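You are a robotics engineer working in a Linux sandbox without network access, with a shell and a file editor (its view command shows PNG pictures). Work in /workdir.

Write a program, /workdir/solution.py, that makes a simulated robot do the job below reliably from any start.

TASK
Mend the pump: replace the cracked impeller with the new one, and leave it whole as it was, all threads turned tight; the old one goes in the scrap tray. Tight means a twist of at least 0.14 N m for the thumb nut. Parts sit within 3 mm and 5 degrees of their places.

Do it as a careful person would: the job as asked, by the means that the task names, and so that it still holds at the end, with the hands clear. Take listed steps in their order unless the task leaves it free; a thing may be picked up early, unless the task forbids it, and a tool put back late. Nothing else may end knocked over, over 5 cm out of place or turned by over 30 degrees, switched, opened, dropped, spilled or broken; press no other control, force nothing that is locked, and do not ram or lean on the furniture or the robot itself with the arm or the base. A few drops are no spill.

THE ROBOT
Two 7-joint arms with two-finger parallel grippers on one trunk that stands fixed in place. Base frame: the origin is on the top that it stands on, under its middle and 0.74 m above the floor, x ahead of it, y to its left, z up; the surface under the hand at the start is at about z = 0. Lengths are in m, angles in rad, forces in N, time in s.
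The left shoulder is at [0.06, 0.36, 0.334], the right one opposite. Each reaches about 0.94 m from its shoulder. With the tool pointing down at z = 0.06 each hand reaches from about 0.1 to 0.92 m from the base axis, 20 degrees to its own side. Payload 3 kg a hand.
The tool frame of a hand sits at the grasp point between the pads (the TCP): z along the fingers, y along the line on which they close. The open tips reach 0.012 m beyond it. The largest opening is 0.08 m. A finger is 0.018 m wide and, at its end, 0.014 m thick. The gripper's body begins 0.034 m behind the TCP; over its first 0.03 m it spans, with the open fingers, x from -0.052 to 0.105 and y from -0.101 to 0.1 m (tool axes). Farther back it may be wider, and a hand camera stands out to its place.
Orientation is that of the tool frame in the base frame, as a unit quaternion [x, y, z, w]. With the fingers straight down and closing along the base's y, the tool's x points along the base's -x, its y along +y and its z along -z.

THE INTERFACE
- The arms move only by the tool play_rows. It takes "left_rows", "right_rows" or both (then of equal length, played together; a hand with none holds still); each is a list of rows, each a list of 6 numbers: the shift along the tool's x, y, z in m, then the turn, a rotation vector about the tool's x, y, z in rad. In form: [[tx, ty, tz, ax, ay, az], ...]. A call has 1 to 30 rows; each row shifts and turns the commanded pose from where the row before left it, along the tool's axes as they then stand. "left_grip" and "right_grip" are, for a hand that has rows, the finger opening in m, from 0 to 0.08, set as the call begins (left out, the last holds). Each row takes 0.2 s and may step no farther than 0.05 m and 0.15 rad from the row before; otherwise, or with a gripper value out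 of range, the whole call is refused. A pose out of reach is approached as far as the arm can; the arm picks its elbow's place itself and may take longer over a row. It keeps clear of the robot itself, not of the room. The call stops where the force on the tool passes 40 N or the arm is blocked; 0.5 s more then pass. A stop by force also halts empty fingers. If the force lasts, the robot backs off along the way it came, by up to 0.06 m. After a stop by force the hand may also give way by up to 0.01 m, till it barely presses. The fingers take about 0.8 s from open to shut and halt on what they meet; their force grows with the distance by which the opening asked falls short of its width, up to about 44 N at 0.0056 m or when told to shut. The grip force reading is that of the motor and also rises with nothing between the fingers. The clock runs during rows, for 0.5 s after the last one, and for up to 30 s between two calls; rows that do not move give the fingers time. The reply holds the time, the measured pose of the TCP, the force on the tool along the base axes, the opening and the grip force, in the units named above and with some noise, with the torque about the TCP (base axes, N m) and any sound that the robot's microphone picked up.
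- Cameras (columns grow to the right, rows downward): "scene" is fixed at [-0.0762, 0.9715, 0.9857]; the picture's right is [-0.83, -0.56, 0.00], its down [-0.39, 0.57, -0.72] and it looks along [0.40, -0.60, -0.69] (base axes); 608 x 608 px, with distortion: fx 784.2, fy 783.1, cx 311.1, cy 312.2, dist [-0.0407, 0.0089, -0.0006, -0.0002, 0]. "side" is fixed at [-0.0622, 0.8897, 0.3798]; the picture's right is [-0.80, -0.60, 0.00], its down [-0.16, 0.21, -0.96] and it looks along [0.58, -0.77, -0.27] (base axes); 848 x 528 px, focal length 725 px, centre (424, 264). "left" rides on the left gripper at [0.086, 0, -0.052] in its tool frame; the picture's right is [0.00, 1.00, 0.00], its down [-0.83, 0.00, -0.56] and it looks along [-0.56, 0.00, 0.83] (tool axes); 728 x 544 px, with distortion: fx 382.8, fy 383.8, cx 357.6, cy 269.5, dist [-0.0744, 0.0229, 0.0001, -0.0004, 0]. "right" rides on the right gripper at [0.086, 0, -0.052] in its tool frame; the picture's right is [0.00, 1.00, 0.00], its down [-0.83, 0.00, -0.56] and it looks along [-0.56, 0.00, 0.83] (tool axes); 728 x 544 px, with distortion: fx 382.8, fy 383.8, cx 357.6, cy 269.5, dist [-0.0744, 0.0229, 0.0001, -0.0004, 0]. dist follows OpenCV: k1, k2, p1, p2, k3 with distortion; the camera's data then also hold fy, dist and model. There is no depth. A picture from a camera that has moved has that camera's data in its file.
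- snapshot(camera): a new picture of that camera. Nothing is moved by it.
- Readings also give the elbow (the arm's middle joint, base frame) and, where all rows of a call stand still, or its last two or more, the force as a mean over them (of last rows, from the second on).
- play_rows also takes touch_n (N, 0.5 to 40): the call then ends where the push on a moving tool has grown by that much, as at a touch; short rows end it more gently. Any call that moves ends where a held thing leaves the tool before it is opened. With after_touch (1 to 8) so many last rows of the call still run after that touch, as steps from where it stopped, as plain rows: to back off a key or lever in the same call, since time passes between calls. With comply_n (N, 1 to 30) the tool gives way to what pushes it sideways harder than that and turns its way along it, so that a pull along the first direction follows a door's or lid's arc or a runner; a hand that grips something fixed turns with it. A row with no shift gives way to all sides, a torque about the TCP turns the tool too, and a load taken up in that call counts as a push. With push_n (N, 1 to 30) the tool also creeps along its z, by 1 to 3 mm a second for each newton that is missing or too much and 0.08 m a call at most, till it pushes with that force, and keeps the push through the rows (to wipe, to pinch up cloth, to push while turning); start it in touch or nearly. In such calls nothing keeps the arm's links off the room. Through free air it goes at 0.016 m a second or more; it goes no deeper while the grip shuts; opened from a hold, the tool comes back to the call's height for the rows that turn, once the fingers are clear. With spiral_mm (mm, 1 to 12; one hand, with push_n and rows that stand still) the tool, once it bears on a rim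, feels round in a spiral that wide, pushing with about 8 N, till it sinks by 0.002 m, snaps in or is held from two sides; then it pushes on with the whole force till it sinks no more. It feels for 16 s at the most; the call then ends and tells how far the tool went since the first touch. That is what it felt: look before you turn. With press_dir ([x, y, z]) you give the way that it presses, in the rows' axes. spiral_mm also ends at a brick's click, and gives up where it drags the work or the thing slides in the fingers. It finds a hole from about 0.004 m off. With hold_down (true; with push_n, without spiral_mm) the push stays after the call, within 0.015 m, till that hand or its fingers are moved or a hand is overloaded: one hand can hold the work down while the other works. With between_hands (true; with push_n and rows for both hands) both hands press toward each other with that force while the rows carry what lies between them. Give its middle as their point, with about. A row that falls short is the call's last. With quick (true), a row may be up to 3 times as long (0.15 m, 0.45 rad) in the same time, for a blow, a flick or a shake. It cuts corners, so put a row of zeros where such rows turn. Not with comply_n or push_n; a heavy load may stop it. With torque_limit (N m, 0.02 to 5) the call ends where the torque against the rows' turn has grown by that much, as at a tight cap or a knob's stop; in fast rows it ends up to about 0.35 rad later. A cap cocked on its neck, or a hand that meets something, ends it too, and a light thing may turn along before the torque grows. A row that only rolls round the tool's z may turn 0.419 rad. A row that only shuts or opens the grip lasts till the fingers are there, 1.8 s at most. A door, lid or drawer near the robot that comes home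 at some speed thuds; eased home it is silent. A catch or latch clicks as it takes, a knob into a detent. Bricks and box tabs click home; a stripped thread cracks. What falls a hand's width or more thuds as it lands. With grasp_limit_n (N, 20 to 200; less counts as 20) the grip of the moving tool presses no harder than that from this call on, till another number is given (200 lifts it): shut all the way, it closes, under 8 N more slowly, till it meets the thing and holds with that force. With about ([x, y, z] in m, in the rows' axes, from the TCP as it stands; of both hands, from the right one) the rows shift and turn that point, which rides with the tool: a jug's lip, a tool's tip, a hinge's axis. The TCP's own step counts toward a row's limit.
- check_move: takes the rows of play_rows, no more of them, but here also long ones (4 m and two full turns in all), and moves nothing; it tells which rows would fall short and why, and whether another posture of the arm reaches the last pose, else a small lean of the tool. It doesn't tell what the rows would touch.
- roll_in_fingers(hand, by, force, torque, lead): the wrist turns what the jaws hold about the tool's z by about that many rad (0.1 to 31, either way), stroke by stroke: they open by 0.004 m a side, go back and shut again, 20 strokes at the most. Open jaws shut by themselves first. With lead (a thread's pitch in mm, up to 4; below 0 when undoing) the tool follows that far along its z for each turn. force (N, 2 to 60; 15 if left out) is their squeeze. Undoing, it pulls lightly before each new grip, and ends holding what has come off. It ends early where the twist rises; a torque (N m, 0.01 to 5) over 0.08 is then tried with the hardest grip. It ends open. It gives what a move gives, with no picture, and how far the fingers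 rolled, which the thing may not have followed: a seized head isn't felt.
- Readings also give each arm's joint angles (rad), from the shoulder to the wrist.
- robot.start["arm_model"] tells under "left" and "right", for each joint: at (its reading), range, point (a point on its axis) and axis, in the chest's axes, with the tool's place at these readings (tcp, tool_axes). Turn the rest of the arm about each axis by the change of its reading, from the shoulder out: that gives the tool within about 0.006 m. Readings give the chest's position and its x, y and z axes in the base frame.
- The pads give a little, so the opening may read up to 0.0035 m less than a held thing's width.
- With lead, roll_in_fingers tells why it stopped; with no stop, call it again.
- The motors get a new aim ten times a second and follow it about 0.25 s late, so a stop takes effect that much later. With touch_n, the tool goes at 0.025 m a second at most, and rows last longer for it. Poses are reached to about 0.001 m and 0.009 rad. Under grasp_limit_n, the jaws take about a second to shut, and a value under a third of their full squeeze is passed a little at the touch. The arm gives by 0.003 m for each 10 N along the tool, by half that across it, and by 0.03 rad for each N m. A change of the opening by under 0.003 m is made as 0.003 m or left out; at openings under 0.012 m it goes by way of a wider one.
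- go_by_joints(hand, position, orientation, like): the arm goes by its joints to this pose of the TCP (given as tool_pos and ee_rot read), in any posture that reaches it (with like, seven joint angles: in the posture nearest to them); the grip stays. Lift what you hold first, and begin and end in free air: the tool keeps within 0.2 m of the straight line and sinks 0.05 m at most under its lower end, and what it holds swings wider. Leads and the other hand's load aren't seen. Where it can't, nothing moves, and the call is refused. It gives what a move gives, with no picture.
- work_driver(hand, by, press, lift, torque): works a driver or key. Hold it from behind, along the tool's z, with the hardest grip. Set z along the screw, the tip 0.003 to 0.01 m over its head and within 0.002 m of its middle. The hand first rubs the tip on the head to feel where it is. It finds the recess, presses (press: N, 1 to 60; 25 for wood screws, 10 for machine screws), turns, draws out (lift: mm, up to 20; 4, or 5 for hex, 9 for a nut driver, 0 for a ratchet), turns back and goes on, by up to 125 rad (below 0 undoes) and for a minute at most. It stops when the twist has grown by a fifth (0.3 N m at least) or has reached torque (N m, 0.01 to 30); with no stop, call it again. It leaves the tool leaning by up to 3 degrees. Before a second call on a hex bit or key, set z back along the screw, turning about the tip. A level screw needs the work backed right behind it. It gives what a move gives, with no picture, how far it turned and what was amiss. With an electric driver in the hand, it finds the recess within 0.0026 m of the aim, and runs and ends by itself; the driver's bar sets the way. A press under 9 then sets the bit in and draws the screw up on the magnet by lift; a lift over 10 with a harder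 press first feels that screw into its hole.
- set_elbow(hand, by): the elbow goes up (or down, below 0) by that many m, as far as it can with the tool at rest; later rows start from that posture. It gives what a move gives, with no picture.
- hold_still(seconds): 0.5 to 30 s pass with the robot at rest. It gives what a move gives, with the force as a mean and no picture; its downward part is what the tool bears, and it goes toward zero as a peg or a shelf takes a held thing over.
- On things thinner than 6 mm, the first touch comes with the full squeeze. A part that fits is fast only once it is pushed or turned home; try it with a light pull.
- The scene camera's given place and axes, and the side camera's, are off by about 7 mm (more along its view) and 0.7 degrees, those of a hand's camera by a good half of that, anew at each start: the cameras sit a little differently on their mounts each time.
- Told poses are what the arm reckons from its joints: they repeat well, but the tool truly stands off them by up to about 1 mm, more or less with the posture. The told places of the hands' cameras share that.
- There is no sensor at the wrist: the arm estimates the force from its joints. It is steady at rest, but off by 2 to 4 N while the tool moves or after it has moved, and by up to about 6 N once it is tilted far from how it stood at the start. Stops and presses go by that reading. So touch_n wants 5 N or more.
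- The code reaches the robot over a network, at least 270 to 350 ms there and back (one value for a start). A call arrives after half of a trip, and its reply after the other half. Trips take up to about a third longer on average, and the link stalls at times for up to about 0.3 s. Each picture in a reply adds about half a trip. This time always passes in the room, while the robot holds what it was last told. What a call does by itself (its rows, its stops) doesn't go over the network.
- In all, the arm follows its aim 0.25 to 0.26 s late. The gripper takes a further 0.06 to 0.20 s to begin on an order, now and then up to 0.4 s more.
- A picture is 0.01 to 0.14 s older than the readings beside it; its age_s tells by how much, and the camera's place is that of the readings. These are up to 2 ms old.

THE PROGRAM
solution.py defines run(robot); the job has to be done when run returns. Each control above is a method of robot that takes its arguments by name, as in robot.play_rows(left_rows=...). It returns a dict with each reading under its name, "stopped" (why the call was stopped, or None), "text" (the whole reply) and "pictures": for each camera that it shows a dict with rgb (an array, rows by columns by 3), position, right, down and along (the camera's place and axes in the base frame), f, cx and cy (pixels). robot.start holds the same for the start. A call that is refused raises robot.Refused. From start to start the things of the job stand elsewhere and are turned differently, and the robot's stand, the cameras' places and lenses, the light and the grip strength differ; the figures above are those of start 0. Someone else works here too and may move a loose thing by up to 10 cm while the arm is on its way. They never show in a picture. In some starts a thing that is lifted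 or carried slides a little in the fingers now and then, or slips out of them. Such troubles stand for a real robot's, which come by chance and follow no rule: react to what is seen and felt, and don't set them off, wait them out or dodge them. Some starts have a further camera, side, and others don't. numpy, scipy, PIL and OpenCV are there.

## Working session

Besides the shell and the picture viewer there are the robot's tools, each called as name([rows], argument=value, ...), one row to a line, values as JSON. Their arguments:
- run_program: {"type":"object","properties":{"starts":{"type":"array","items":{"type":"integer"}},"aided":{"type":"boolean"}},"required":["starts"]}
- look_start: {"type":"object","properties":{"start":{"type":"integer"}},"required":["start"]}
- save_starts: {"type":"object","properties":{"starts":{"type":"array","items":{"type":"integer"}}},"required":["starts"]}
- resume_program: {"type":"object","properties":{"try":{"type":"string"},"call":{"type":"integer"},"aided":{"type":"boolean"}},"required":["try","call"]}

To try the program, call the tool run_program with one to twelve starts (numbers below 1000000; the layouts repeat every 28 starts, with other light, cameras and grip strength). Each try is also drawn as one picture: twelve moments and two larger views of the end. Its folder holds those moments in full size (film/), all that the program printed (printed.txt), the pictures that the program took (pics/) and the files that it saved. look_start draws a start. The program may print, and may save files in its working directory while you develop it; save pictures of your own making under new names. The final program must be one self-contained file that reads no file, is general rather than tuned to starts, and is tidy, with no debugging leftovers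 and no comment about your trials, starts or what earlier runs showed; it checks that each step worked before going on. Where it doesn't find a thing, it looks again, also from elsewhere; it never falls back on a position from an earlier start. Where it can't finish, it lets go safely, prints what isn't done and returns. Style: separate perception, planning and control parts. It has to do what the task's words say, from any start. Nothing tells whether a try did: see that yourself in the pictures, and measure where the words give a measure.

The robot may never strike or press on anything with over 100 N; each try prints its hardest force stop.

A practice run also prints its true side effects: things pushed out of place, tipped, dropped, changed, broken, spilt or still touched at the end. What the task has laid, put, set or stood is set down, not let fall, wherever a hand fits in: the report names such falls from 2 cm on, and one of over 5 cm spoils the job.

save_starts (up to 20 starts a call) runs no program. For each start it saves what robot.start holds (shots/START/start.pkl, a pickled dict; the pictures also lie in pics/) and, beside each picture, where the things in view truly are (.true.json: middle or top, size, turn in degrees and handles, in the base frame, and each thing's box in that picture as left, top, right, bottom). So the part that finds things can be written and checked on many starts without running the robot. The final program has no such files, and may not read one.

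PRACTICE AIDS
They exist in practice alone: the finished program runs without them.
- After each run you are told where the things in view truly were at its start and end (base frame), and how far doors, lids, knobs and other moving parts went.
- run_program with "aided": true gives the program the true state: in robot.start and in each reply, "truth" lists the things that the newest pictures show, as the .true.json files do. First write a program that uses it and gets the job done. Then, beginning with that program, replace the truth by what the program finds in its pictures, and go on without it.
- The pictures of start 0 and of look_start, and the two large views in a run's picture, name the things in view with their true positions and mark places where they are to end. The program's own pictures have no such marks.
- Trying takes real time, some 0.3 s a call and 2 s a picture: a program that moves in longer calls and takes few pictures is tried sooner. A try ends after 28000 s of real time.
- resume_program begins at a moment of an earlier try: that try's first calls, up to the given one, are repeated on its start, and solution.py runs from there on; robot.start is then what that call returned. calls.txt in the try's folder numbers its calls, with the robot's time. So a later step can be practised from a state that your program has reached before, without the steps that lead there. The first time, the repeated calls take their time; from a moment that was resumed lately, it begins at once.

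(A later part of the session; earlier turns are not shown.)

```bash
cd /workdir; cat src/10_head.py src/60_job.py
```

```text
"""Mend the drain pump: open it, swap the cracked impeller for the new one, and close it tight."""
from collections import namedtuple
from functools import partial
from itertools import islice

import cv2
import numpy as np
from scipy.spatial.transform import Rotation

# ======================================================================================================================
# Geometry
# ======================================================================================================================

UP = np.array([0.0, 0.0, 1.0])


def wrap(angle, period=2 * np.pi):
    """The angle, less whole periods, that is nearest to zero."""
    return (angle + period / 2) % period - period / 2


def level(angle):
    """The level unit vector (or vectors) of that bearing."""
    return np.stack([np.cos(angle), np.sin(angle), np.zeros_like(angle, dtype=float)], -1)


def rotation(vector):
    return cv2.Rodrigues(np.asarray(vector, float))[0]


def rotation_vector(matrix):
    return cv2.Rodrigues(matrix)[0].ravel()


def apart(a, b):
    """The distance seen from above."""
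    return np.linalg.norm(np.asarray(a)[..., :2] - np.asarray(b)[..., :2], axis=-1)


def at_height(point, z):
    return np.array([point[0], point[1], z])


class Frame(namedtuple("Frame", "p axes")):
    """A place with an orientation. A thing's frame lies in the middle of its foot, with z up along its axis."""

    @property
    def yaw(self):
        return np.arctan2(self.axes[1, 0] - self.axes[0, 1], self.axes[0, 0] + self.axes[1, 1])

    @property
    def tilt(self):
        return np.arccos(np.clip(self.axes[2, 2], -1, 1))

    def point(self, local):
        return self.p + np.asarray(local, float) @ self.axes.T

    def local(self, point):
        return (point - self.p) @ self.axes

    def carry(self, inner):
        """The frame that stands at inner as seen from this one."""
        return Frame(self.point(inner.p), self.axes @ inner.axes)

    def relative(self, other):
        """The other frame as seen from this one."""
        return Frame(self.local(other.p), self.axes.T @ other.axes)

    def nudged(self, values, basis):
        """Shifted along the axes of basis and turned about them."""
        return basis.carry(Frame(values[:3], rotation(values[3:6]))).carry(basis.relative(self))


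def upright(p, yaw=0.0):
    return Frame(np.array(p, float), rotation(UP * yaw))


def cylinder(radius, low, high, centre=np.zeros(3), count=24):
    """The corners of an upright cylinder."""
    rim = centre + radius * level(np.linspace(0, 2 * np.pi, count, endpoint=False))
    return np.vstack([rim + UP * low, rim + UP * high])


def lattice(xs, ys, zs):
    """All points that have these coordinates."""
    return np.stack(np.meshgrid(xs, ys, zs), -1).reshape(-1, 3).astype(float)


# ======================================================================================================================
# The things of the job (m, rad)
# ======================================================================================================================

PLATE_SIZE, PLATE_TOP = np.array([0.1904, 0.1403]), 0.0087
TRAY_SIZE, TRAY_FLOOR, TRAY_RIM = np.array([0.15, 0.12]), 0.004, 0.020
LEAFLET_WIDTH, LEAFLET_DEPTH, LEAFLET_HEIGHT, LEAFLET_SLOPE = 0.42, 0.193, 0.265, 1.0

STUD_ANGLES = np.radians([90, 210, 330])            # from the outlet's direction
STUDS = 0.046 * level(STUD_ANGLES)
STUD_TOP, THREAD_TOP, NUT_SEAT, PITCH = 0.093, 0.090, 0.084, 0.001
SHAFT_TOP, IMPELLER_SEAT, HOUSING_SEAT = 0.068, 0.057, 0.054
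TABLE_HUE = np.array([0.23, -0.27])                 # log(red / green), log(blue / green)
TIGHT = 0.14                                        # N m

# pieces: convex bodies. marks: circles on its upper side and its foot, as (middle, radius, sign of the step in
# brightness going outward). tilts: the angles at which it can lie when tipped. turns: how many ways round it looks the
# same (0 for any). grip: the TCP's height over its foot when it is held. width: what the fingers read then.
# opening: how far they open for it.
Part = namedtuple("Part", "name colour pieces marks tilts turns radius height grip width opening")

KNURL, COLLAR = cylinder(0.0096, 0.003, 0.014), cylinder(0.0075, 0, 0.003)
NUT = Part("thumb nut", "dark", [KNURL, COLLAR], [(UP * 0.014, 0.0032, 1), (UP * 0, 0.0032, 1), (UP * 0, 0.0075, -1)],
           tilts=(0.87, np.pi / 2, np.pi), turns=0, radius=0.010, height=0.014,
           grip=0.015, width=0.0183, opening=0.028)
NEW_IMPELLER = Part("new impeller", "white",
                    [cylinder(0.0072, 0, 0.0201), lattice([-0.022, 0.022], [-0.00125, 0.00125], [0, 0.012]),
                     lattice([-0.00125, 0.00125], [-0.022, 0.022], [0, 0.012])], [(UP * 0.0201, 0.0072, 0)],
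                    tilts=(np.pi / 2, 2.39, np.pi), turns=4, radius=0.022, height=0.021,
                    grip=0.0252, width=0.0127, opening=0.026)
OLD_IMPELLER = NEW_IMPELLER._replace(name="cracked impeller", colour="tan")
HOUSING = Part("housing", "grey",
               [cylinder(0.035, 0, 0.0295, count=40), cylinder(0.0162, 0.030, 0.0535),
                cylinder(0.0098, 0.025, 0.0637)[:, ::-1] + [0, 0.0184, 0.0162],
                *(cylinder(0.008, 0, 0.030, stud) for stud in STUDS)],
               [(UP * 0.054, 0.0128, 1), *((stud + UP * 0.030, 0.0033, 1) for stud in STUDS)],
               tilts=(), turns=1, radius=0.068, height=0.054, grip=0.047, width=0.0314, opening=0.046)


def fingers(opening):
    """The two fingers as convex bodies in the tool frame."""
    tip = lattice([-0.009, 0.009], [0.0, 0.015], [-0.010, 0.011])
    stem = np.vstack([lattice([-0.010, 0.010], [0.007, 0.017], [-0.008]),
                      lattice([-0.014, 0.014], [0.020, 0.044], [-0.036])])
    return [(piece + [0, opening / 2, 0]) * [1, side, 1] for piece in (tip, stem) for side in (1, -1)]


# ======================================================================================================================
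# The job
# ======================================================================================================================

class Job:
    """The steps of the repair. Each one checks its result, and raises a Setback if that isn't right."""

    STROKES = round((THREAD_TOP - NUT_SEAT) / PITCH * np.pi / SWEEP)        # from a nut's seat to the thread's end

    def __init__(self, robot):
        self.robot, self.scene = robot, Scene()
        left, right = ArmModel(robot.start, "left"), ArmModel(robot.start, "right")
        self.arms = [Arm(robot, "left", Planner(left, right, self.scene)),
                     Arm(robot, "right", Planner(right, left, self.scene))]

    # ---- the arms' turns ----

    def rest(self, arm):
        if np.linalg.norm(arm.aim.p - arm.planner.model.rest.p) > 0.01:
            arm.travel(arm.planner.model.rest)

    def engage(self, arm):
        """Give the table to this arm."""
        self.rest(next(other for other in self.arms if other is not arm))
        return arm

    def main_arm(self):
        """The arm farther from the pump, which has room to work on it from straight above."""
        return self.engage(max(self.arms, key=lambda arm: apart(arm.planner.model.shoulder, self.scene.pump.p)))

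    # ---- looking ----

    def overview(self, shift):
        """A picture from each hand, high above the table."""
        for arm in sorted(self.arms, key=lambda arm: -arm.planner.model.sense * arm.aim.p[1]):
            arm.travel(Pose(np.array([0.37, -0.2 * arm.planner.model.sense + shift, 0.33]), 0.0, 0.55))
        return [arm.look() for arm in self.arms]

    def survey(self):
        """Find the pump, the trays and what must be kept clear of."""
        scene, views, middle = self.scene, [], np.array([0.3, 0.0, 0.0])
        for shift in (0.0, 0.08, -0.08):
            views += self.overview(shift)
            pump = search_pump(views, middle, 0.3)
            leaflet = pump and search_leaflet(views, pump)
            trays = {colour: search_tray(views, colour, middle, 0.55) for colour in ("blue", "red")}
            if leaflet and all(trays.values()):
                scene.pump, scene.leaflet, scene.trays = pump, leaflet, trays
                scene.cloth, scene.table = search_cloth(views, pump), bare_table(views, pump.p)
                scene.new.place = upright(at_height(trays["blue"].p, TRAY_FLOOR))
                return
        raise Setback("the pump, its leaflet and both trays aren't all to be seen")

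    def calibrate(self):
        """Learn how each camera sits on its hand, from views all round the pump."""
        for arm in sorted(self.arms, key=lambda arm: apart(arm.planner.model.shoulder, self.scene.pump.p)):
            self.engage(arm)
            views = [self.view_pump(arm)]
            for turn in (-0.8, 0.9, 2.5):
                pose = arm.planner.viewpoint(at_height(self.scene.pump.p, 0.1), 0.105, turn, (0.0, 0.25, -0.25, 0.45))
                if pose:
                    arm.travel(pose)
                    views.append(arm.look())
            (pump, support), mount = calibrate(views, self.scene.pump, 0.01)
            if support < 0.6:
                raise Setback("the views of the pump don't agree")
            self.scene.pump, arm.mount = pump, mount

    def views_around(self, arm, point, distance):
        """Views of a point from above, then from higher up and of what lies around it."""
        around = [(0.12 * level(angle), 0.2) for angle in np.arange(4) * np.pi / 2]
        for shift, each in [(0, distance), (0, 0.25), *around]:
            pose = arm.planner.viewpoint(point + shift, each)
            if pose:
                arm.travel(pose)
                yield arm.look()

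    def view_pump(self, arm):
        """Look for the pump where it last stood and round about. Returns the view that shows it."""
        for view in self.views_around(arm, at_height(self.scene.pump.p, 0.1), 0.12):
            pump = search_pump([view], self.scene.pump.p, 0.15)
            if pump:
                self.scene.pump = refine_pump(view, pump, self.scene.housing.fitted) or pump
                return view
        raise Setback("the pump isn't to be seen")

    def note_trays(self, view):
        """Note anew where the trays stand that this view shows."""
        for colour, tray in self.scene.trays.items():
            if apart(tray.p, view.camera.p) < 0.2:
                self.scene.trays[colour] = search_tray([view], colour, tray.p, 0.13) or tray

    def spot(self, view, item, near, within):
        """The place of a loose item in this view, or None."""
        for pieces, frame in self.scene.bodies(item):
            view.hide(pieces, frame)
        return find_part(view, item.part, near, within, self.scene.floor)

    def sight(self, view, item, near):
        """Note the place of a loose item if this view shows it close to that point. Returns whether it does."""
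        place = self.spot(view, item, near, 0.03)
        item.place, item.doubtful = place or item.place, place is None
        return place is not None

    def locate(self, item):
        """If it is in doubt where a loose item is, look where it last lay and round about, with one hand's camera
        and then the other's. One that was lost over its stud or shaft may have fallen back onto it."""
        if item.fitted or not item.doubtful:
            return
        near = item.place.p
        if apart(near, self.scene.pump.point(item.seat.p)) < 0.03:
            view, perch = self.view_pump(self.main_arm()), self.scene.pump.carry(item.seat)
            if shows_part(view, item.part, upright(at_height(perch.p, THREAD_TOP)) if item.part is NUT else perch):
                item.fitted, item.place, item.slack = True, None, self.STROKES
                return
        for arm in sorted(self.arms, key=lambda arm: abs(apart(arm.planner.model.shoulder, near) - 0.4)):
            for view in self.views_around(self.engage(arm), at_height(near, 0), 0.16):
                self.note_trays(view)
                for _ in range(3):
                    glimpse = self.spot(view, item, near, 0.25)
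                    if glimpse is None:
                        break
                    closer = next(self.views_around(arm, at_height(glimpse.p, 0), 0.12), view)
                    if self.sight(closer, item, glimpse.p):
                        return
                    view.hide(item.part.pieces, glimpse)
        raise Setback(f"the {item.part.name} isn't to be seen anywhere near")

    def sees_ground(self, arm, part, frame, colour, spot):
        """Look past a part at that frame whether the ground that it needs round a spot has this colour."""
        view = arm.look()
        view.hide(part.pieces, frame)
        return shows_ground(view, colour, spot, part.radius + 0.01)

    def hover(self, arm, pose, height):
        """Go above a pose at the pump and look. Returns the pose as it should be for the pump seen, and the view."""
        before = self.scene.pump
        arm.travel(pose.at(height))
        view = arm.look()
        pump = refine_pump(view, before, self.scene.housing.fitted)
        if pump is None or apart(pump.p, before.p) > 0.006:
            self.view_pump(arm)
            raise Setback("the pump has been moved")
        self.scene.pump = pump
        return pose.following(before, pump), view

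    # ---- taking up and setting down ----

    def grip_for(self, item, frame, suits):
        """The arm, engaged, and the pose that take the item from that frame."""
        planner, pose = needed(choose_grip([arm.planner for arm in self.arms], item, frame, suits),
                               f"no hand can get at the {item.part.name}")
        return self.engage(next(arm for arm in self.arms if arm.planner is planner)), pose

    def pick_up(self, item, suits):
        """Take a loose item, looking at it from just above first. Returns the arm that carries it."""
        item.doubtful, before = True, item.place
        arm, pose = self.grip_for(item, before, suits)
        arm.grip(item.opening)
        arm.travel(pose.moved(UP * 0.04))
        seen = self.sight(arm.look(), item, before.p)
        shift = item.place.point(UP * item.part.height / 2) - before.point(UP * item.part.height / 2)
        if not seen or np.linalg.norm(shift) > 0.008 or item.place.axes[:, 2] @ before.axes[:, 2] < np.cos(0.25):
            raise Setback(f"the {item.part.name} has been moved")
        pose, item.doubtful = gripping(item.part, item.place, pose.yaw, pose.lean), True
        arm.slide(pose.at(arm.aim.p[2]))
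        arm.come_down(pose.p[2])
        arm.clasp(item)
        arm.take(item, item.place)
        arm.rise(0.03)
        return arm

    def lift_off(self, item, suits):
        """Draw the housing or the impeller straight up from its seat. Returns the arm that carries it."""
        arm, pose = self.grip_for(item, self.scene.pump.carry(item.seat), suits)
        arm.grip(item.part.opening)
        pose, _ = self.hover(arm, pose, 0.14)
        arm.slide(pose.at(arm.aim.p[2]))
        arm.come_down(pose.p[2])
        arm.clasp(item)
        arm.take(item, self.scene.pump.carry(item.seat))
        arm.rise(0.014, step=0.001)
        arm.rise(0.034, step=0.003)
        return arm

    def unscrew(self, nut):
        """Turn a nut till it lifts off its stud. Returns the arm that carries it."""
        arm, middle = self.come_to_nut(nut)
        for _ in range(self.STROKES + 12):
            self.turn_nut(arm, nut, middle, 1)
            if nut.slack > self.STROKES and not arm.holds_fast():
                arm.take(nut, upright(arm.tool.p - UP * NUT.grip))
                arm.rise(0.012)
                return arm
        raise Setback("the nut doesn't come off")

    def fetch(self, item, suits):
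        """Take an item from wherever it is. Returns the arm that carries it."""
        self.locate(item)
        if not item.fitted:
            return self.pick_up(item, suits)
        return self.unscrew(item) if item.part is NUT else self.lift_off(item, suits)

    def set_down(self, arm, foot, ground):
        """Stand the carried item on that spot if the hand gets there and sees that ground. Returns whether it did."""
        item = arm.item
        pose = arm.planner.setting(item, arm.hold, foot)
        if pose is None:
            return False
        arm.travel(pose.moved(UP * 0.04))
        if not self.sees_ground(arm, item.part, arm.tool.carry(arm.hold), ground, foot):
            return False
        if abs(righting(arm.hold)) > TIPPED + 0.05:
            arm.come_down(pose.p[2] + 0.002)
        elif not arm.lower(pose.p[2] - 0.012):
            raise Setback(f"nothing bears the {item.part.name}")
        arm.release()
        self.sight(arm.look(), item, foot)
        return True

    def park(self, arm):
        """Stand the carried item on a free spot of the table."""
        item = arm.item
        for _ in range(4):
            if item.parking is None or not arm.planner.setting(item, arm.hold, item.parking):
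                item.parking = needed(arm.planner.parking(item, arm.hold), f"there is no room for the {item.part.name}")
            if self.set_down(arm, item.parking, "wood"):
                return
            points, bare = self.scene.table
            self.scene.table, item.parking = (points, np.minimum(bare, apart(points, item.parking))), None
        raise Setback(f"no spot is free for the {item.part.name}")

    def bring(self, item):
        """Carry an item to just above its seat; if it can't be fitted as it was taken, set it down as nearly upright as
        may be and take it anew. Returns the arm, and the pose in which the item would sit there."""
        def fitting(planner, hold):
            return planner.fitting(item, hold)

        for _ in range(6):
            arm = self.fetch(item, fitting)
            pose = fitting(arm.planner, arm.hold)
            if pose:
                break
            self.park(arm)
        else:
            raise Setback(f"no grip on the {item.part.name} lets it be fitted")
        pose, view = self.hover(arm, pose, max(STUD_TOP + 0.017 + item.part.grip, 0.135))
        seat = self.scene.pump.carry(item.seat)
        if item.part is HOUSING:
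            arm.hold = refine_held(view, HOUSING, arm.hold)
            pose = pose.turned(wrap(seat.yaw - pose.frame.carry(arm.hold).yaw))
        return arm, pose if item.part is NUT else placing(arm.hold, seat.p, pose.yaw)

    def insert(self, item, top):
        """Start the housing down its studs or the impeller down its shaft, which end at that height.
        Returns the arm that holds it, and the pose in which it would be seated."""
        arm, seated = self.bring(item)
        rim = seated.moved(UP * (top - item.seat.p[2]))
        for _ in range(3):
            if not arm.bear_on(rim, 0.005):
                arm.feel_round()
            if arm.tool.p[2] < rim.p[2] - 0.0045:
                return arm, seated
            arm.slide(arm.aim.at(rim.p[2] + 0.006), step=0.002)
        raise Setback(f"the {item.part.name} doesn't go into its place")

    def leave_seated(self, arm):
        """Let go of the item in its seat, and see that it stays there."""
        item = arm.item
        arm.release()
        if not shows_part(arm.look(), item.part, self.scene.pump.carry(item.seat)):
            raise Setback(f"the {item.part.name} doesn't sit in its place")
        item.fitted, item.place = True, None

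    # ---- the steps ----

    def reserve_parking(self):
        """Keep a spot on the table for each part that comes off, the largest first."""
        for item in (self.scene.housing, *self.scene.nuts):
            item.parking = self.main_arm().planner.parking(item)

    def come_to_nut(self, nut):
        """Set the fingers round a nut on its stud. Returns the arm, and the middle of a stroke on the seated nut."""
        arm = self.main_arm()
        arm.grip(NUT.opening)
        middle, _ = self.hover(arm, needed(arm.planner.turning(nut), "the hand has no room to turn a nut"), 0.135)
        arm.slide(middle.at(arm.aim.p[2]))
        arm.come_down(middle.p[2] + self.lift(nut))
        arm.clasp(nut)
        return arm, middle

    def lift(self, nut):
        """How high a nut on its stud stands over its seat."""
        return np.clip(nut.slack, 0, self.STROKES) * PITCH * SWEEP / np.pi

    def turn_nut(self, arm, nut, middle, way):
        """Give a nut one stroke: outward for a way of 1, inward for -1."""
        pose = middle.moved(UP * self.lift(nut))
        arm.stroke(pose.turned(-way * SWEEP), NUT.opening)
        arm.stroke(pose.turned(way * SWEEP), 0.0)
        if abs(arm.opening - NUT.width) > 0.003:
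            raise Setback("the fingers have lost the nut")
        nut.slack += way

    def remove_nut(self, nut):
        """Unscrew a nut and stand it on the table."""
        self.locate(nut)
        if nut.fitted:
            self.park(self.unscrew(nut))

    def remove_housing(self):
        """Lift the housing off its studs and stand it on the table, clear of the pump."""
        housing = self.scene.housing
        self.locate(housing)
        if housing.fitted:
            self.park(self.lift_off(housing, lambda planner, hold: planner.setting(housing, hold, housing.parking)))
        elif apart(housing.place.p, self.scene.pump.p) < 0.11:
            self.park(self.pick_up(housing, lambda planner, hold: True))

    def find_scrap_tray(self, arm):
        """Look for the scrap tray where it last stood and round about."""
        near = self.scene.trays["red"].p
        trays = (search_tray([view], "red", near, 0.15) for view in self.views_around(arm, near, 0.2))
        self.scene.trays["red"] = needed(next(filter(None, trays), None), "the scrap tray isn't to be seen")

    def scrap_impeller(self):
        """Stand the cracked impeller in the scrap tray. If it has fallen in where no hand gets at it, it stays."""
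        def suits(planner, hold):
            return planner.setting(old, hold, middle())

        def middle():
            return at_height(self.scene.trays["red"].p, TRAY_FLOOR)

        def scrapped():
            self.locate(old)
            return not old.fitted and (np.abs(self.scene.trays["red"].local(old.place.p)[:2]) < TRAY_SIZE / 2).all()

        old = self.scene.old
        if scrapped() and choose_grip([arm.planner for arm in self.arms], old, old.place, suits) is None:
            return
        arm = self.fetch(old, suits)
        if not self.set_down(arm, middle(), "red"):
            self.find_scrap_tray(arm)
            if not self.set_down(arm, middle(), "red"):
                raise Setback("the scrap tray has been moved")
        if not self.sees_ground(arm, old.part, old.place, "red", old.place.p):
            self.find_scrap_tray(arm)
        if not scrapped():
            raise Setback("the cracked impeller doesn't lie in the scrap tray")

    def fit_impeller(self):
        """Push the new impeller down its shaft till it snaps home."""
        arm, seated = self.insert(self.scene.new, SHAFT_TOP)
        for force in (20.0, 30.0, 30.0):
            arm.lower(seated.p[2] - 0.015, force, 0.001)
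            if "snap" in arm.report:
                return self.leave_seated(arm)
        if arm.tool.p[2] > seated.p[2] + 0.0005:
            raise Setback("the new impeller doesn't go home on the shaft")
        self.leave_seated(arm)

    def fit_housing(self):
        """Lower the housing over its studs till it sits on the seal."""
        arm, seated = self.insert(self.scene.housing, STUD_TOP)
        arm.lower(seated.p[2] - 0.008, 12.0, 0.002)
        if arm.tool.p[2] > seated.p[2] + 0.002:
            raise Setback("the housing doesn't go down onto the pump")
        self.leave_seated(arm)

    def start_nut(self, nut):
        """Set a nut on its stud and catch the thread. Returns the arm, and the middle of a stroke at the seat."""
        arm, middle = self.bring(nut)
        rim = middle.turned(SWEEP).moved(UP * (STUD_TOP - NUT_SEAT))
        for count in range(4):
            arm.stroke(rim.at(max(arm.aim.p[2], rim.p[2] + 0.008)), None)
            if not arm.bear_on(rim, 0.002) and count:
                arm.feel_round()
            arm.stroke(arm.aim.moved(UP * -0.0013).turned(-2 * SWEEP), None)
            if arm.holds_fast():
                nut.fitted, nut.slack, arm.item = True, self.STROKES - 1, None
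                return arm, middle._replace(p=at_height(arm.tool.p, middle.p[2]))
        raise Setback("the nut doesn't catch its thread")

    def fit_nut(self, nut):
        """Run a nut down to its seat."""
        arm, middle = self.come_to_nut(nut) if nut.slack < self.STROKES else self.start_nut(nut)
        while nut.slack > 0:
            self.turn_nut(arm, nut, middle, -1)
        arm.let_go(NUT)

    def tighten_nut(self, nut):
        """Turn a nut till the fingers slip on it, and try that it withstands a twist well above the one asked for."""
        arm, middle = self.come_to_nut(nut)
        for _ in range(8):
            self.turn_nut(arm, nut, middle, -1)
            if nut.slack <= -3:
                arm.stroke(middle, NUT.opening)
                if arm.stroke(middle.turned(-0.4), 0.0, 0.02, torque_limit=2 * TIGHT):
                    return arm.let_go(NUT)
        raise Setback("the nut doesn't draw tight")

    def check_pump(self):
        """See that the housing and the nuts are in their places."""
        view = self.view_pump(self.main_arm())
        for item in (self.scene.housing, *self.scene.nuts):
            if not shows_part(view, item.part, self.scene.pump.carry(item.seat)):
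                raise Setback(f"the {item.part.name} isn't to be seen in its place")

    def clear_hands(self):
        for arm in self.arms:
            self.rest(arm)

    def recover(self):
        """Put down whatever is carried, open the fingers and draw the hands up."""
        for arm in self.arms:
            if arm.item:
                arm.slide(arm.aim.at(max(arm.aim.p[2], min(arm.aim.p[2] + 0.045, 0.16))), step=0.004)
                self.park(arm)
            elif arm.aim.p[2] < 0.13:
                arm.grip(min(arm.opening + 0.012, 0.08))
                arm.rise(0.035)

    def let_go(self):
        """Lower whatever is still carried onto what lies under it, and leave it there."""
        for arm in self.arms:
            if arm.item:
                arm.lower(0.0, step=0.01)
                arm.release()

    def steps(self):
        """The steps in their order, with their names."""
        nuts = list(enumerate(self.scene.nuts, 1))
        return [("find the pump and the trays", self.survey),
                ("measure the pump", self.calibrate),
                ("choose where to lay the parts", self.reserve_parking),
                *((f"take off thumb nut {number}", partial(self.remove_nut, nut)) for number, nut in nuts),
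                ("take off the housing", self.remove_housing),
                ("put the cracked impeller in the scrap tray", self.scrap_impeller),
                ("fit the new impeller", self.fit_impeller),
                ("put the housing back", self.fit_housing),
                *((f"screw on thumb nut {number}", partial(self.fit_nut, nut)) for number, nut in nuts),
                *((f"tighten thumb nut {number}", partial(self.tighten_nut, nut)) for number, nut in nuts),
                ("check the pump", self.check_pump),
                ("draw the hands clear", self.clear_hands)]

    def attempt(self, name, step, tries):
        """Run a step till it works. Returns whether it did. Poses stay shunned while obstacles follow each other."""
        setback = None
        for count in range(tries):
            if not isinstance(setback, Obstacle):
                for arm in self.arms:
                    arm.planner.shunned.clear()
            try:
                if count:
                    self.recover()
                step()
                return True
            except (Setback, self.robot.Refused, ValueError) as error:
                setback = error
                print(f"{name}: {setback}")
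        return False


def run(robot):
    """Do the steps in turn. If one can't be done, put everything down and tell what is left."""
    job = Job(robot)
    steps = job.steps()
    for index, (name, step) in enumerate(steps):
        if not job.attempt(name, step, 12):
            job.attempt("put the parts down", job.recover, 3)
            job.attempt("let go", job.let_go, 1)
            job.attempt("draw the hands clear", job.clear_hands, 2)
            print("Not done: " + "; ".join(name for name, _ in steps[index:]))
            return
    print("The pump is mended.")
```

run_program(starts=[300,301,302,303], aided=false)

```text
start 300: the program ran to its end; ended at 1291 s after 539 calls; force stops 0; side effects: none; picture: runs/038_start300/film.png
truly, at the start (base frame, m): pump jig middle [0.317, 0.066, 0.047], turned -127.0 degrees; pump housing middle [0.319, 0.054, 0.081], turned -127.0 degrees; new impeller middle [0.392, 0.349, 0.015], turned -97.0 degrees; thumb nut middle [0.354, 0.038, 0.091], turned -127.0 degrees; thumb nut middle [0.322, 0.112, 0.091], turned -127.0 degrees; thumb nut middle [0.274, 0.048, 0.091], turned -127.0 degrees; scrap top [0.35, -0.2, 0.004], turned -58.0 degrees; pump leaflet middle [0.611, -0.055, 0.133], turned -92.0 degrees; spares tray middle [0.398, 0.313, 0.01], turned -97.0 degrees; yellow t-shirt middle [0.375, 0.564, 0.035], its own corners (two of the hem, then the upper outer ends) [[0.38, 0.644, 0.002], [0.398, 0.568, 0.001], [0.277, 0.547, 0.001], [0.448, 0.624, 0.003]], the middle of its top edge [0.322, 0.472, 0.002], 17% lying open; scrap tray middle [0.35, -0.2, 0.01], turned -58.0 degrees
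truly, at the end (base frame, m): pump jig middle [0.317, 0.064, 0.047], turned -127.0 degrees; pump housing middle [0.32, 0.052, 0.081], turned -127.0 degrees; new impeller middle [0.317, 0.064, 0.068], turned 126.0 degrees; thumb nut middle [0.353, 0.036, 0.091], turned -77.0 degrees; thumb nut middle [0.323, 0.11, 0.091], turned -107.0 degrees; thumb nut middle [0.274, 0.047, 0.091], turned 119.0 degrees; cracked impeller middle [0.342, -0.2, 0.015], turned -155.0 degrees; scrap top [0.35, -0.2, 0.004], turned -58.0 degrees; yellow t-shirt middle [0.375, 0.564, 0.035], its own corners (two of the hem, then the upper outer ends) [[0.38, 0.644, 0.002], [0.398, 0.568, 0.001], [0.277, 0.547, 0.001], [0.448, 0.624, 0.003]], the middle of its top edge [0.322, 0.472, 0.002], 17% lying open
The pump is mended.

start 301: the program ran to its end; ended at 1294 s after 552 calls; force stops 0; side effects: none; picture: runs/038_start301/film.png
truly, at the start (base frame, m): pump jig middle [0.288, 0.044, 0.047], turned -97.0 degrees; pump housing middle [0.297, 0.035, 0.081], turned -97.0 degrees; new impeller middle [0.368, 0.306, 0.015], turned -114.0 degrees; thumb nut middle [0.334, 0.038, 0.091], turned -97.0 degrees; thumb nut middle [0.271, 0.087, 0.091], turned -97.0 degrees; thumb nut middle [0.26, 0.007, 0.091], turned -97.0 degrees; scrap top [0.378, -0.222, 0.004], turned -101.0 degrees; pump leaflet middle [0.63, 0.015, 0.133], turned -90.0 degrees; scrap tray middle [0.378, -0.222, 0.01], turned -101.0 degrees; spares tray middle [0.363, 0.27, 0.01], turned -114.0 degrees; yellow t-shirt middle [0.375, 0.564, 0.035], its own corners (two of the hem, then the upper outer ends) [[0.38, 0.644, 0.002], [0.398, 0.568, 0.001], [0.277, 0.547, 0.001], [0.448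, 0.624, 0.003]], the middle of its top edge [0.322, 0.472, 0.002], 17% lying open
truly, at the end (base frame, m): pump jig middle [0.286, 0.043, 0.047], turned -98.0 degrees; pump housing middle [0.295, 0.033, 0.081], turned -98.0 degrees; new impeller middle [0.286, 0.043, 0.068], turned 131.0 degrees; thumb nut middle [0.332, 0.036, 0.091], turned -46.0 degrees; thumb nut middle [0.269, 0.085, 0.091], turned 52.0 degrees; thumb nut middle [0.258, 0.006, 0.091], turned 120.0 degrees; cracked impeller middle [0.377, -0.221, 0.015], turned -134.0 degrees; scrap top [0.378, -0.222, 0.004], turned -101.0 degrees; yellow t-shirt middle [0.375, 0.564, 0.035], its own corners (two of the hem, then the upper outer ends) [[0.38, 0.644, 0.002], [0.398, 0.568, 0.001], [0.277, 0.547, 0.001], [0.448, 0.624, 0.003]], the middle of its top edge [0.322, 0.472, 0.002], 17% lying open
The pump is mended.

start 302: the program ran to its end; ended at 1292 s after 537 calls; force stops 0; side effects: none; picture: runs/038_start302/film.png
truly, at the start (base frame, m): pump jig middle [0.223, 0.05, 0.047], turned -48.0 degrees; pump housing middle [0.235, 0.05, 0.081], turned -48.0 degrees; new impeller middle [0.331, 0.315, 0.015], turned -111.0 degrees; thumb nut middle [0.257, 0.081, 0.091], turned -48.0 degrees; thumb nut middle [0.179, 0.064, 0.091], turned -48.0 degrees; thumb nut middle [0.233, 0.005, 0.091], turned -48.0 degrees; cracked impeller middle [0.223, 0.05, 0.068], turned -48.0 degrees; scrap top [0.346, -0.198, 0.004], turned -97.0 degrees; pump leaflet middle [0.566, 0.036, 0.133], turned -94.0 degrees; scrap tray middle [0.346, -0.198, 0.01], turned -97.0 degrees; spares tray middle [0.328, 0.279, 0.01], turned -111.0 degrees; yellow t-shirt middle [0.325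, 0.564, 0.035], its own corners (two of the hem, then the upper outer ends) [[0.33, 0.644, 0.002], [0.348, 0.568, 0.001], [0.227, 0.547, 0.001], [0.398, 0.624, 0.003]], the middle of its top edge [0.272, 0.472, 0.002], 17% lying open
truly, at the end (base frame, m): pump jig middle [0.221, 0.049, 0.047], turned -47.0 degrees; pump housing middle [0.234, 0.049, 0.081], turned -47.0 degrees; new impeller middle [0.221, 0.049, 0.068], turned -111.0 degrees; thumb nut middle [0.255, 0.08, 0.091], turned -19.0 degrees; thumb nut middle [0.177, 0.062, 0.091], turned -175.0 degrees; thumb nut middle [0.232, 0.004, 0.091], turned 161.0 degrees; cracked impeller middle [0.344, -0.2, 0.015], turned -87.0 degrees; scrap top [0.346, -0.198, 0.004], turned -97.0 degrees; yellow t-shirt middle [0.325, 0.564, 0.035], its own corners (two of the hem, then the upper outer ends) [[0.33, 0.644, 0.002], [0.348, 0.568, 0.001], [0.227, 0.547, 0.001], [0.398, 0.624, 0.003]], the middle of its top edge [0.272, 0.472, 0.002], 17% lying open
The pump is mended.

start 303: the program ran to its end; ended at 1329 s after 540 calls; force stops 0; side effects: none; picture: runs/038_start303/film.png
truly, at the start (base frame, m): pump jig middle [0.311, 0.02, 0.047], turned -93.0 degrees; pump housing middle [0.32, 0.012, 0.081], turned -93.0 degrees; new impeller middle [0.352, 0.297, 0.015], turned -88.0 degrees; thumb nut middle [0.357, 0.018, 0.091], turned -93.0 degrees; thumb nut middle [0.29, 0.061, 0.091], turned -93.0 degrees; thumb nut middle [0.286, -0.018, 0.091], turned -93.0 degrees; cracked impeller middle [0.311, 0.02, 0.068], turned -93.0 degrees; scrap top [0.323, -0.312, 0.004], turned -96.0 degrees; pump leaflet middle [0.549, -0.04, 0.133], turned -90.0 degrees; spares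 tray middle [0.363, 0.262, 0.01], turned -88.0 degrees; scrap tray middle [0.323, -0.312, 0.01], turned -96.0 degrees
truly, at the end (base frame, m): pump jig middle [0.307, 0.016, 0.047], turned -94.0 degrees; pump housing middle [0.316, 0.008, 0.081], turned -94.0 degrees; new impeller middle [0.307, 0.016, 0.068], turned -98.0 degrees; thumb nut middle [0.353, 0.013, 0.091], turned -25.0 degrees; thumb nut middle [0.286, 0.057, 0.091], turned -63.0 degrees; thumb nut middle [0.281, -0.022, 0.091], turned -54.0 degrees; cracked impeller middle [0.324, -0.317, 0.015], turned -62.0 degrees; scrap top [0.323, -0.312, 0.004], turned -96.0 degrees; yellow t-shirt middle [0.325, 0.514, 0.035], its own corners (two of the hem, then the upper outer ends) [[0.33, 0.594, 0.002], [0.348, 0.518, 0.001], [0.227, 0.497, 0.001], [0.398, 0.574, 0.003]], the middle of its top edge [0.272, 0.422, 0.002], 17% lying open
The pump is mended.
```

View /workdir/runs/038_start303/film.png

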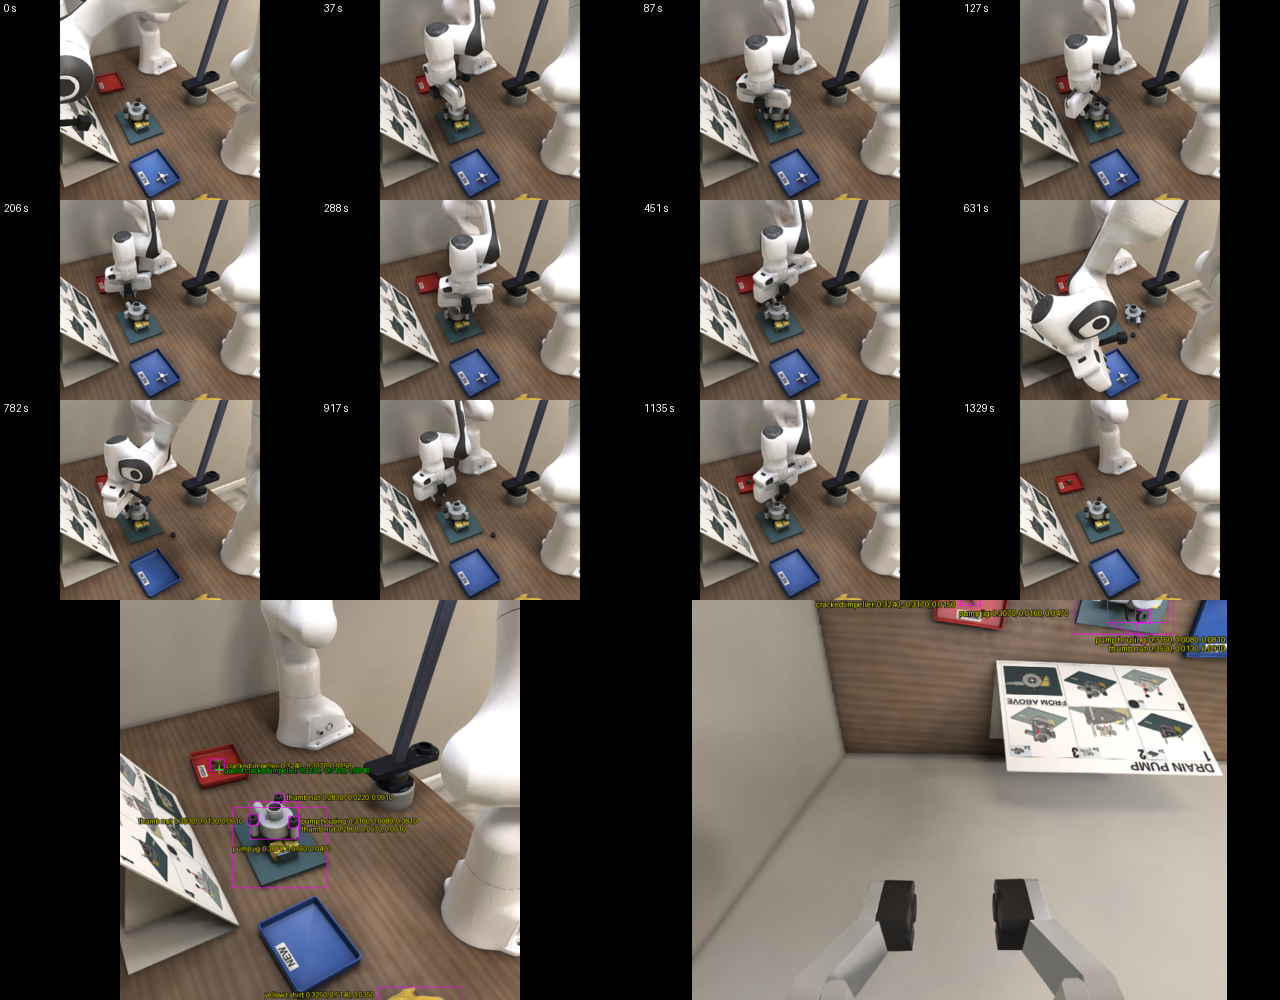

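```bash
cd /workdir; cp -r src old/src_038; cp solution.py old/solution_038.py; ls runs/038_start303; tail -30 runs/038_start303/calls.txt | cut -c1-260
```

```text
calls.txt
film
film.png
pics
printed.txt
solution.py
511 1269.2 s play_rows
512 1271.3 s play_rows
513 1274.0 s play_rows
514 1276.5 s play_rows
515 1279.0 s play_rows
516 1281.4 s play_rows
517 1284.1 s play_rows
518 1286.2 s play_rows
519 1288.3 s play_rows
520 1289.7 s play_rows
521 1291.3 s play_rows
522 1292.4 s play_rows
523 1294.9 s go_by_joints
524 1295.3 s snapshot
525 1296.6 s play_rows
526 1299.0 s play_rows
527 1300.2 s play_rows
528 1302.2 s play_rows
529 1305.0 s play_rows
530 1307.4 s play_rows
531 1310.0 s play_rows
532 1312.5 s play_rows
533 1315.0 s play_rows
534 1317.2 s play_rows
535 1319.1 s play_rows
536 1320.5 s play_rows
537 1322.2 s play_rows
538 1324.5 s go_by_joints
539 1324.9 s snapshot
540 1329.0 s go_by_joints
```

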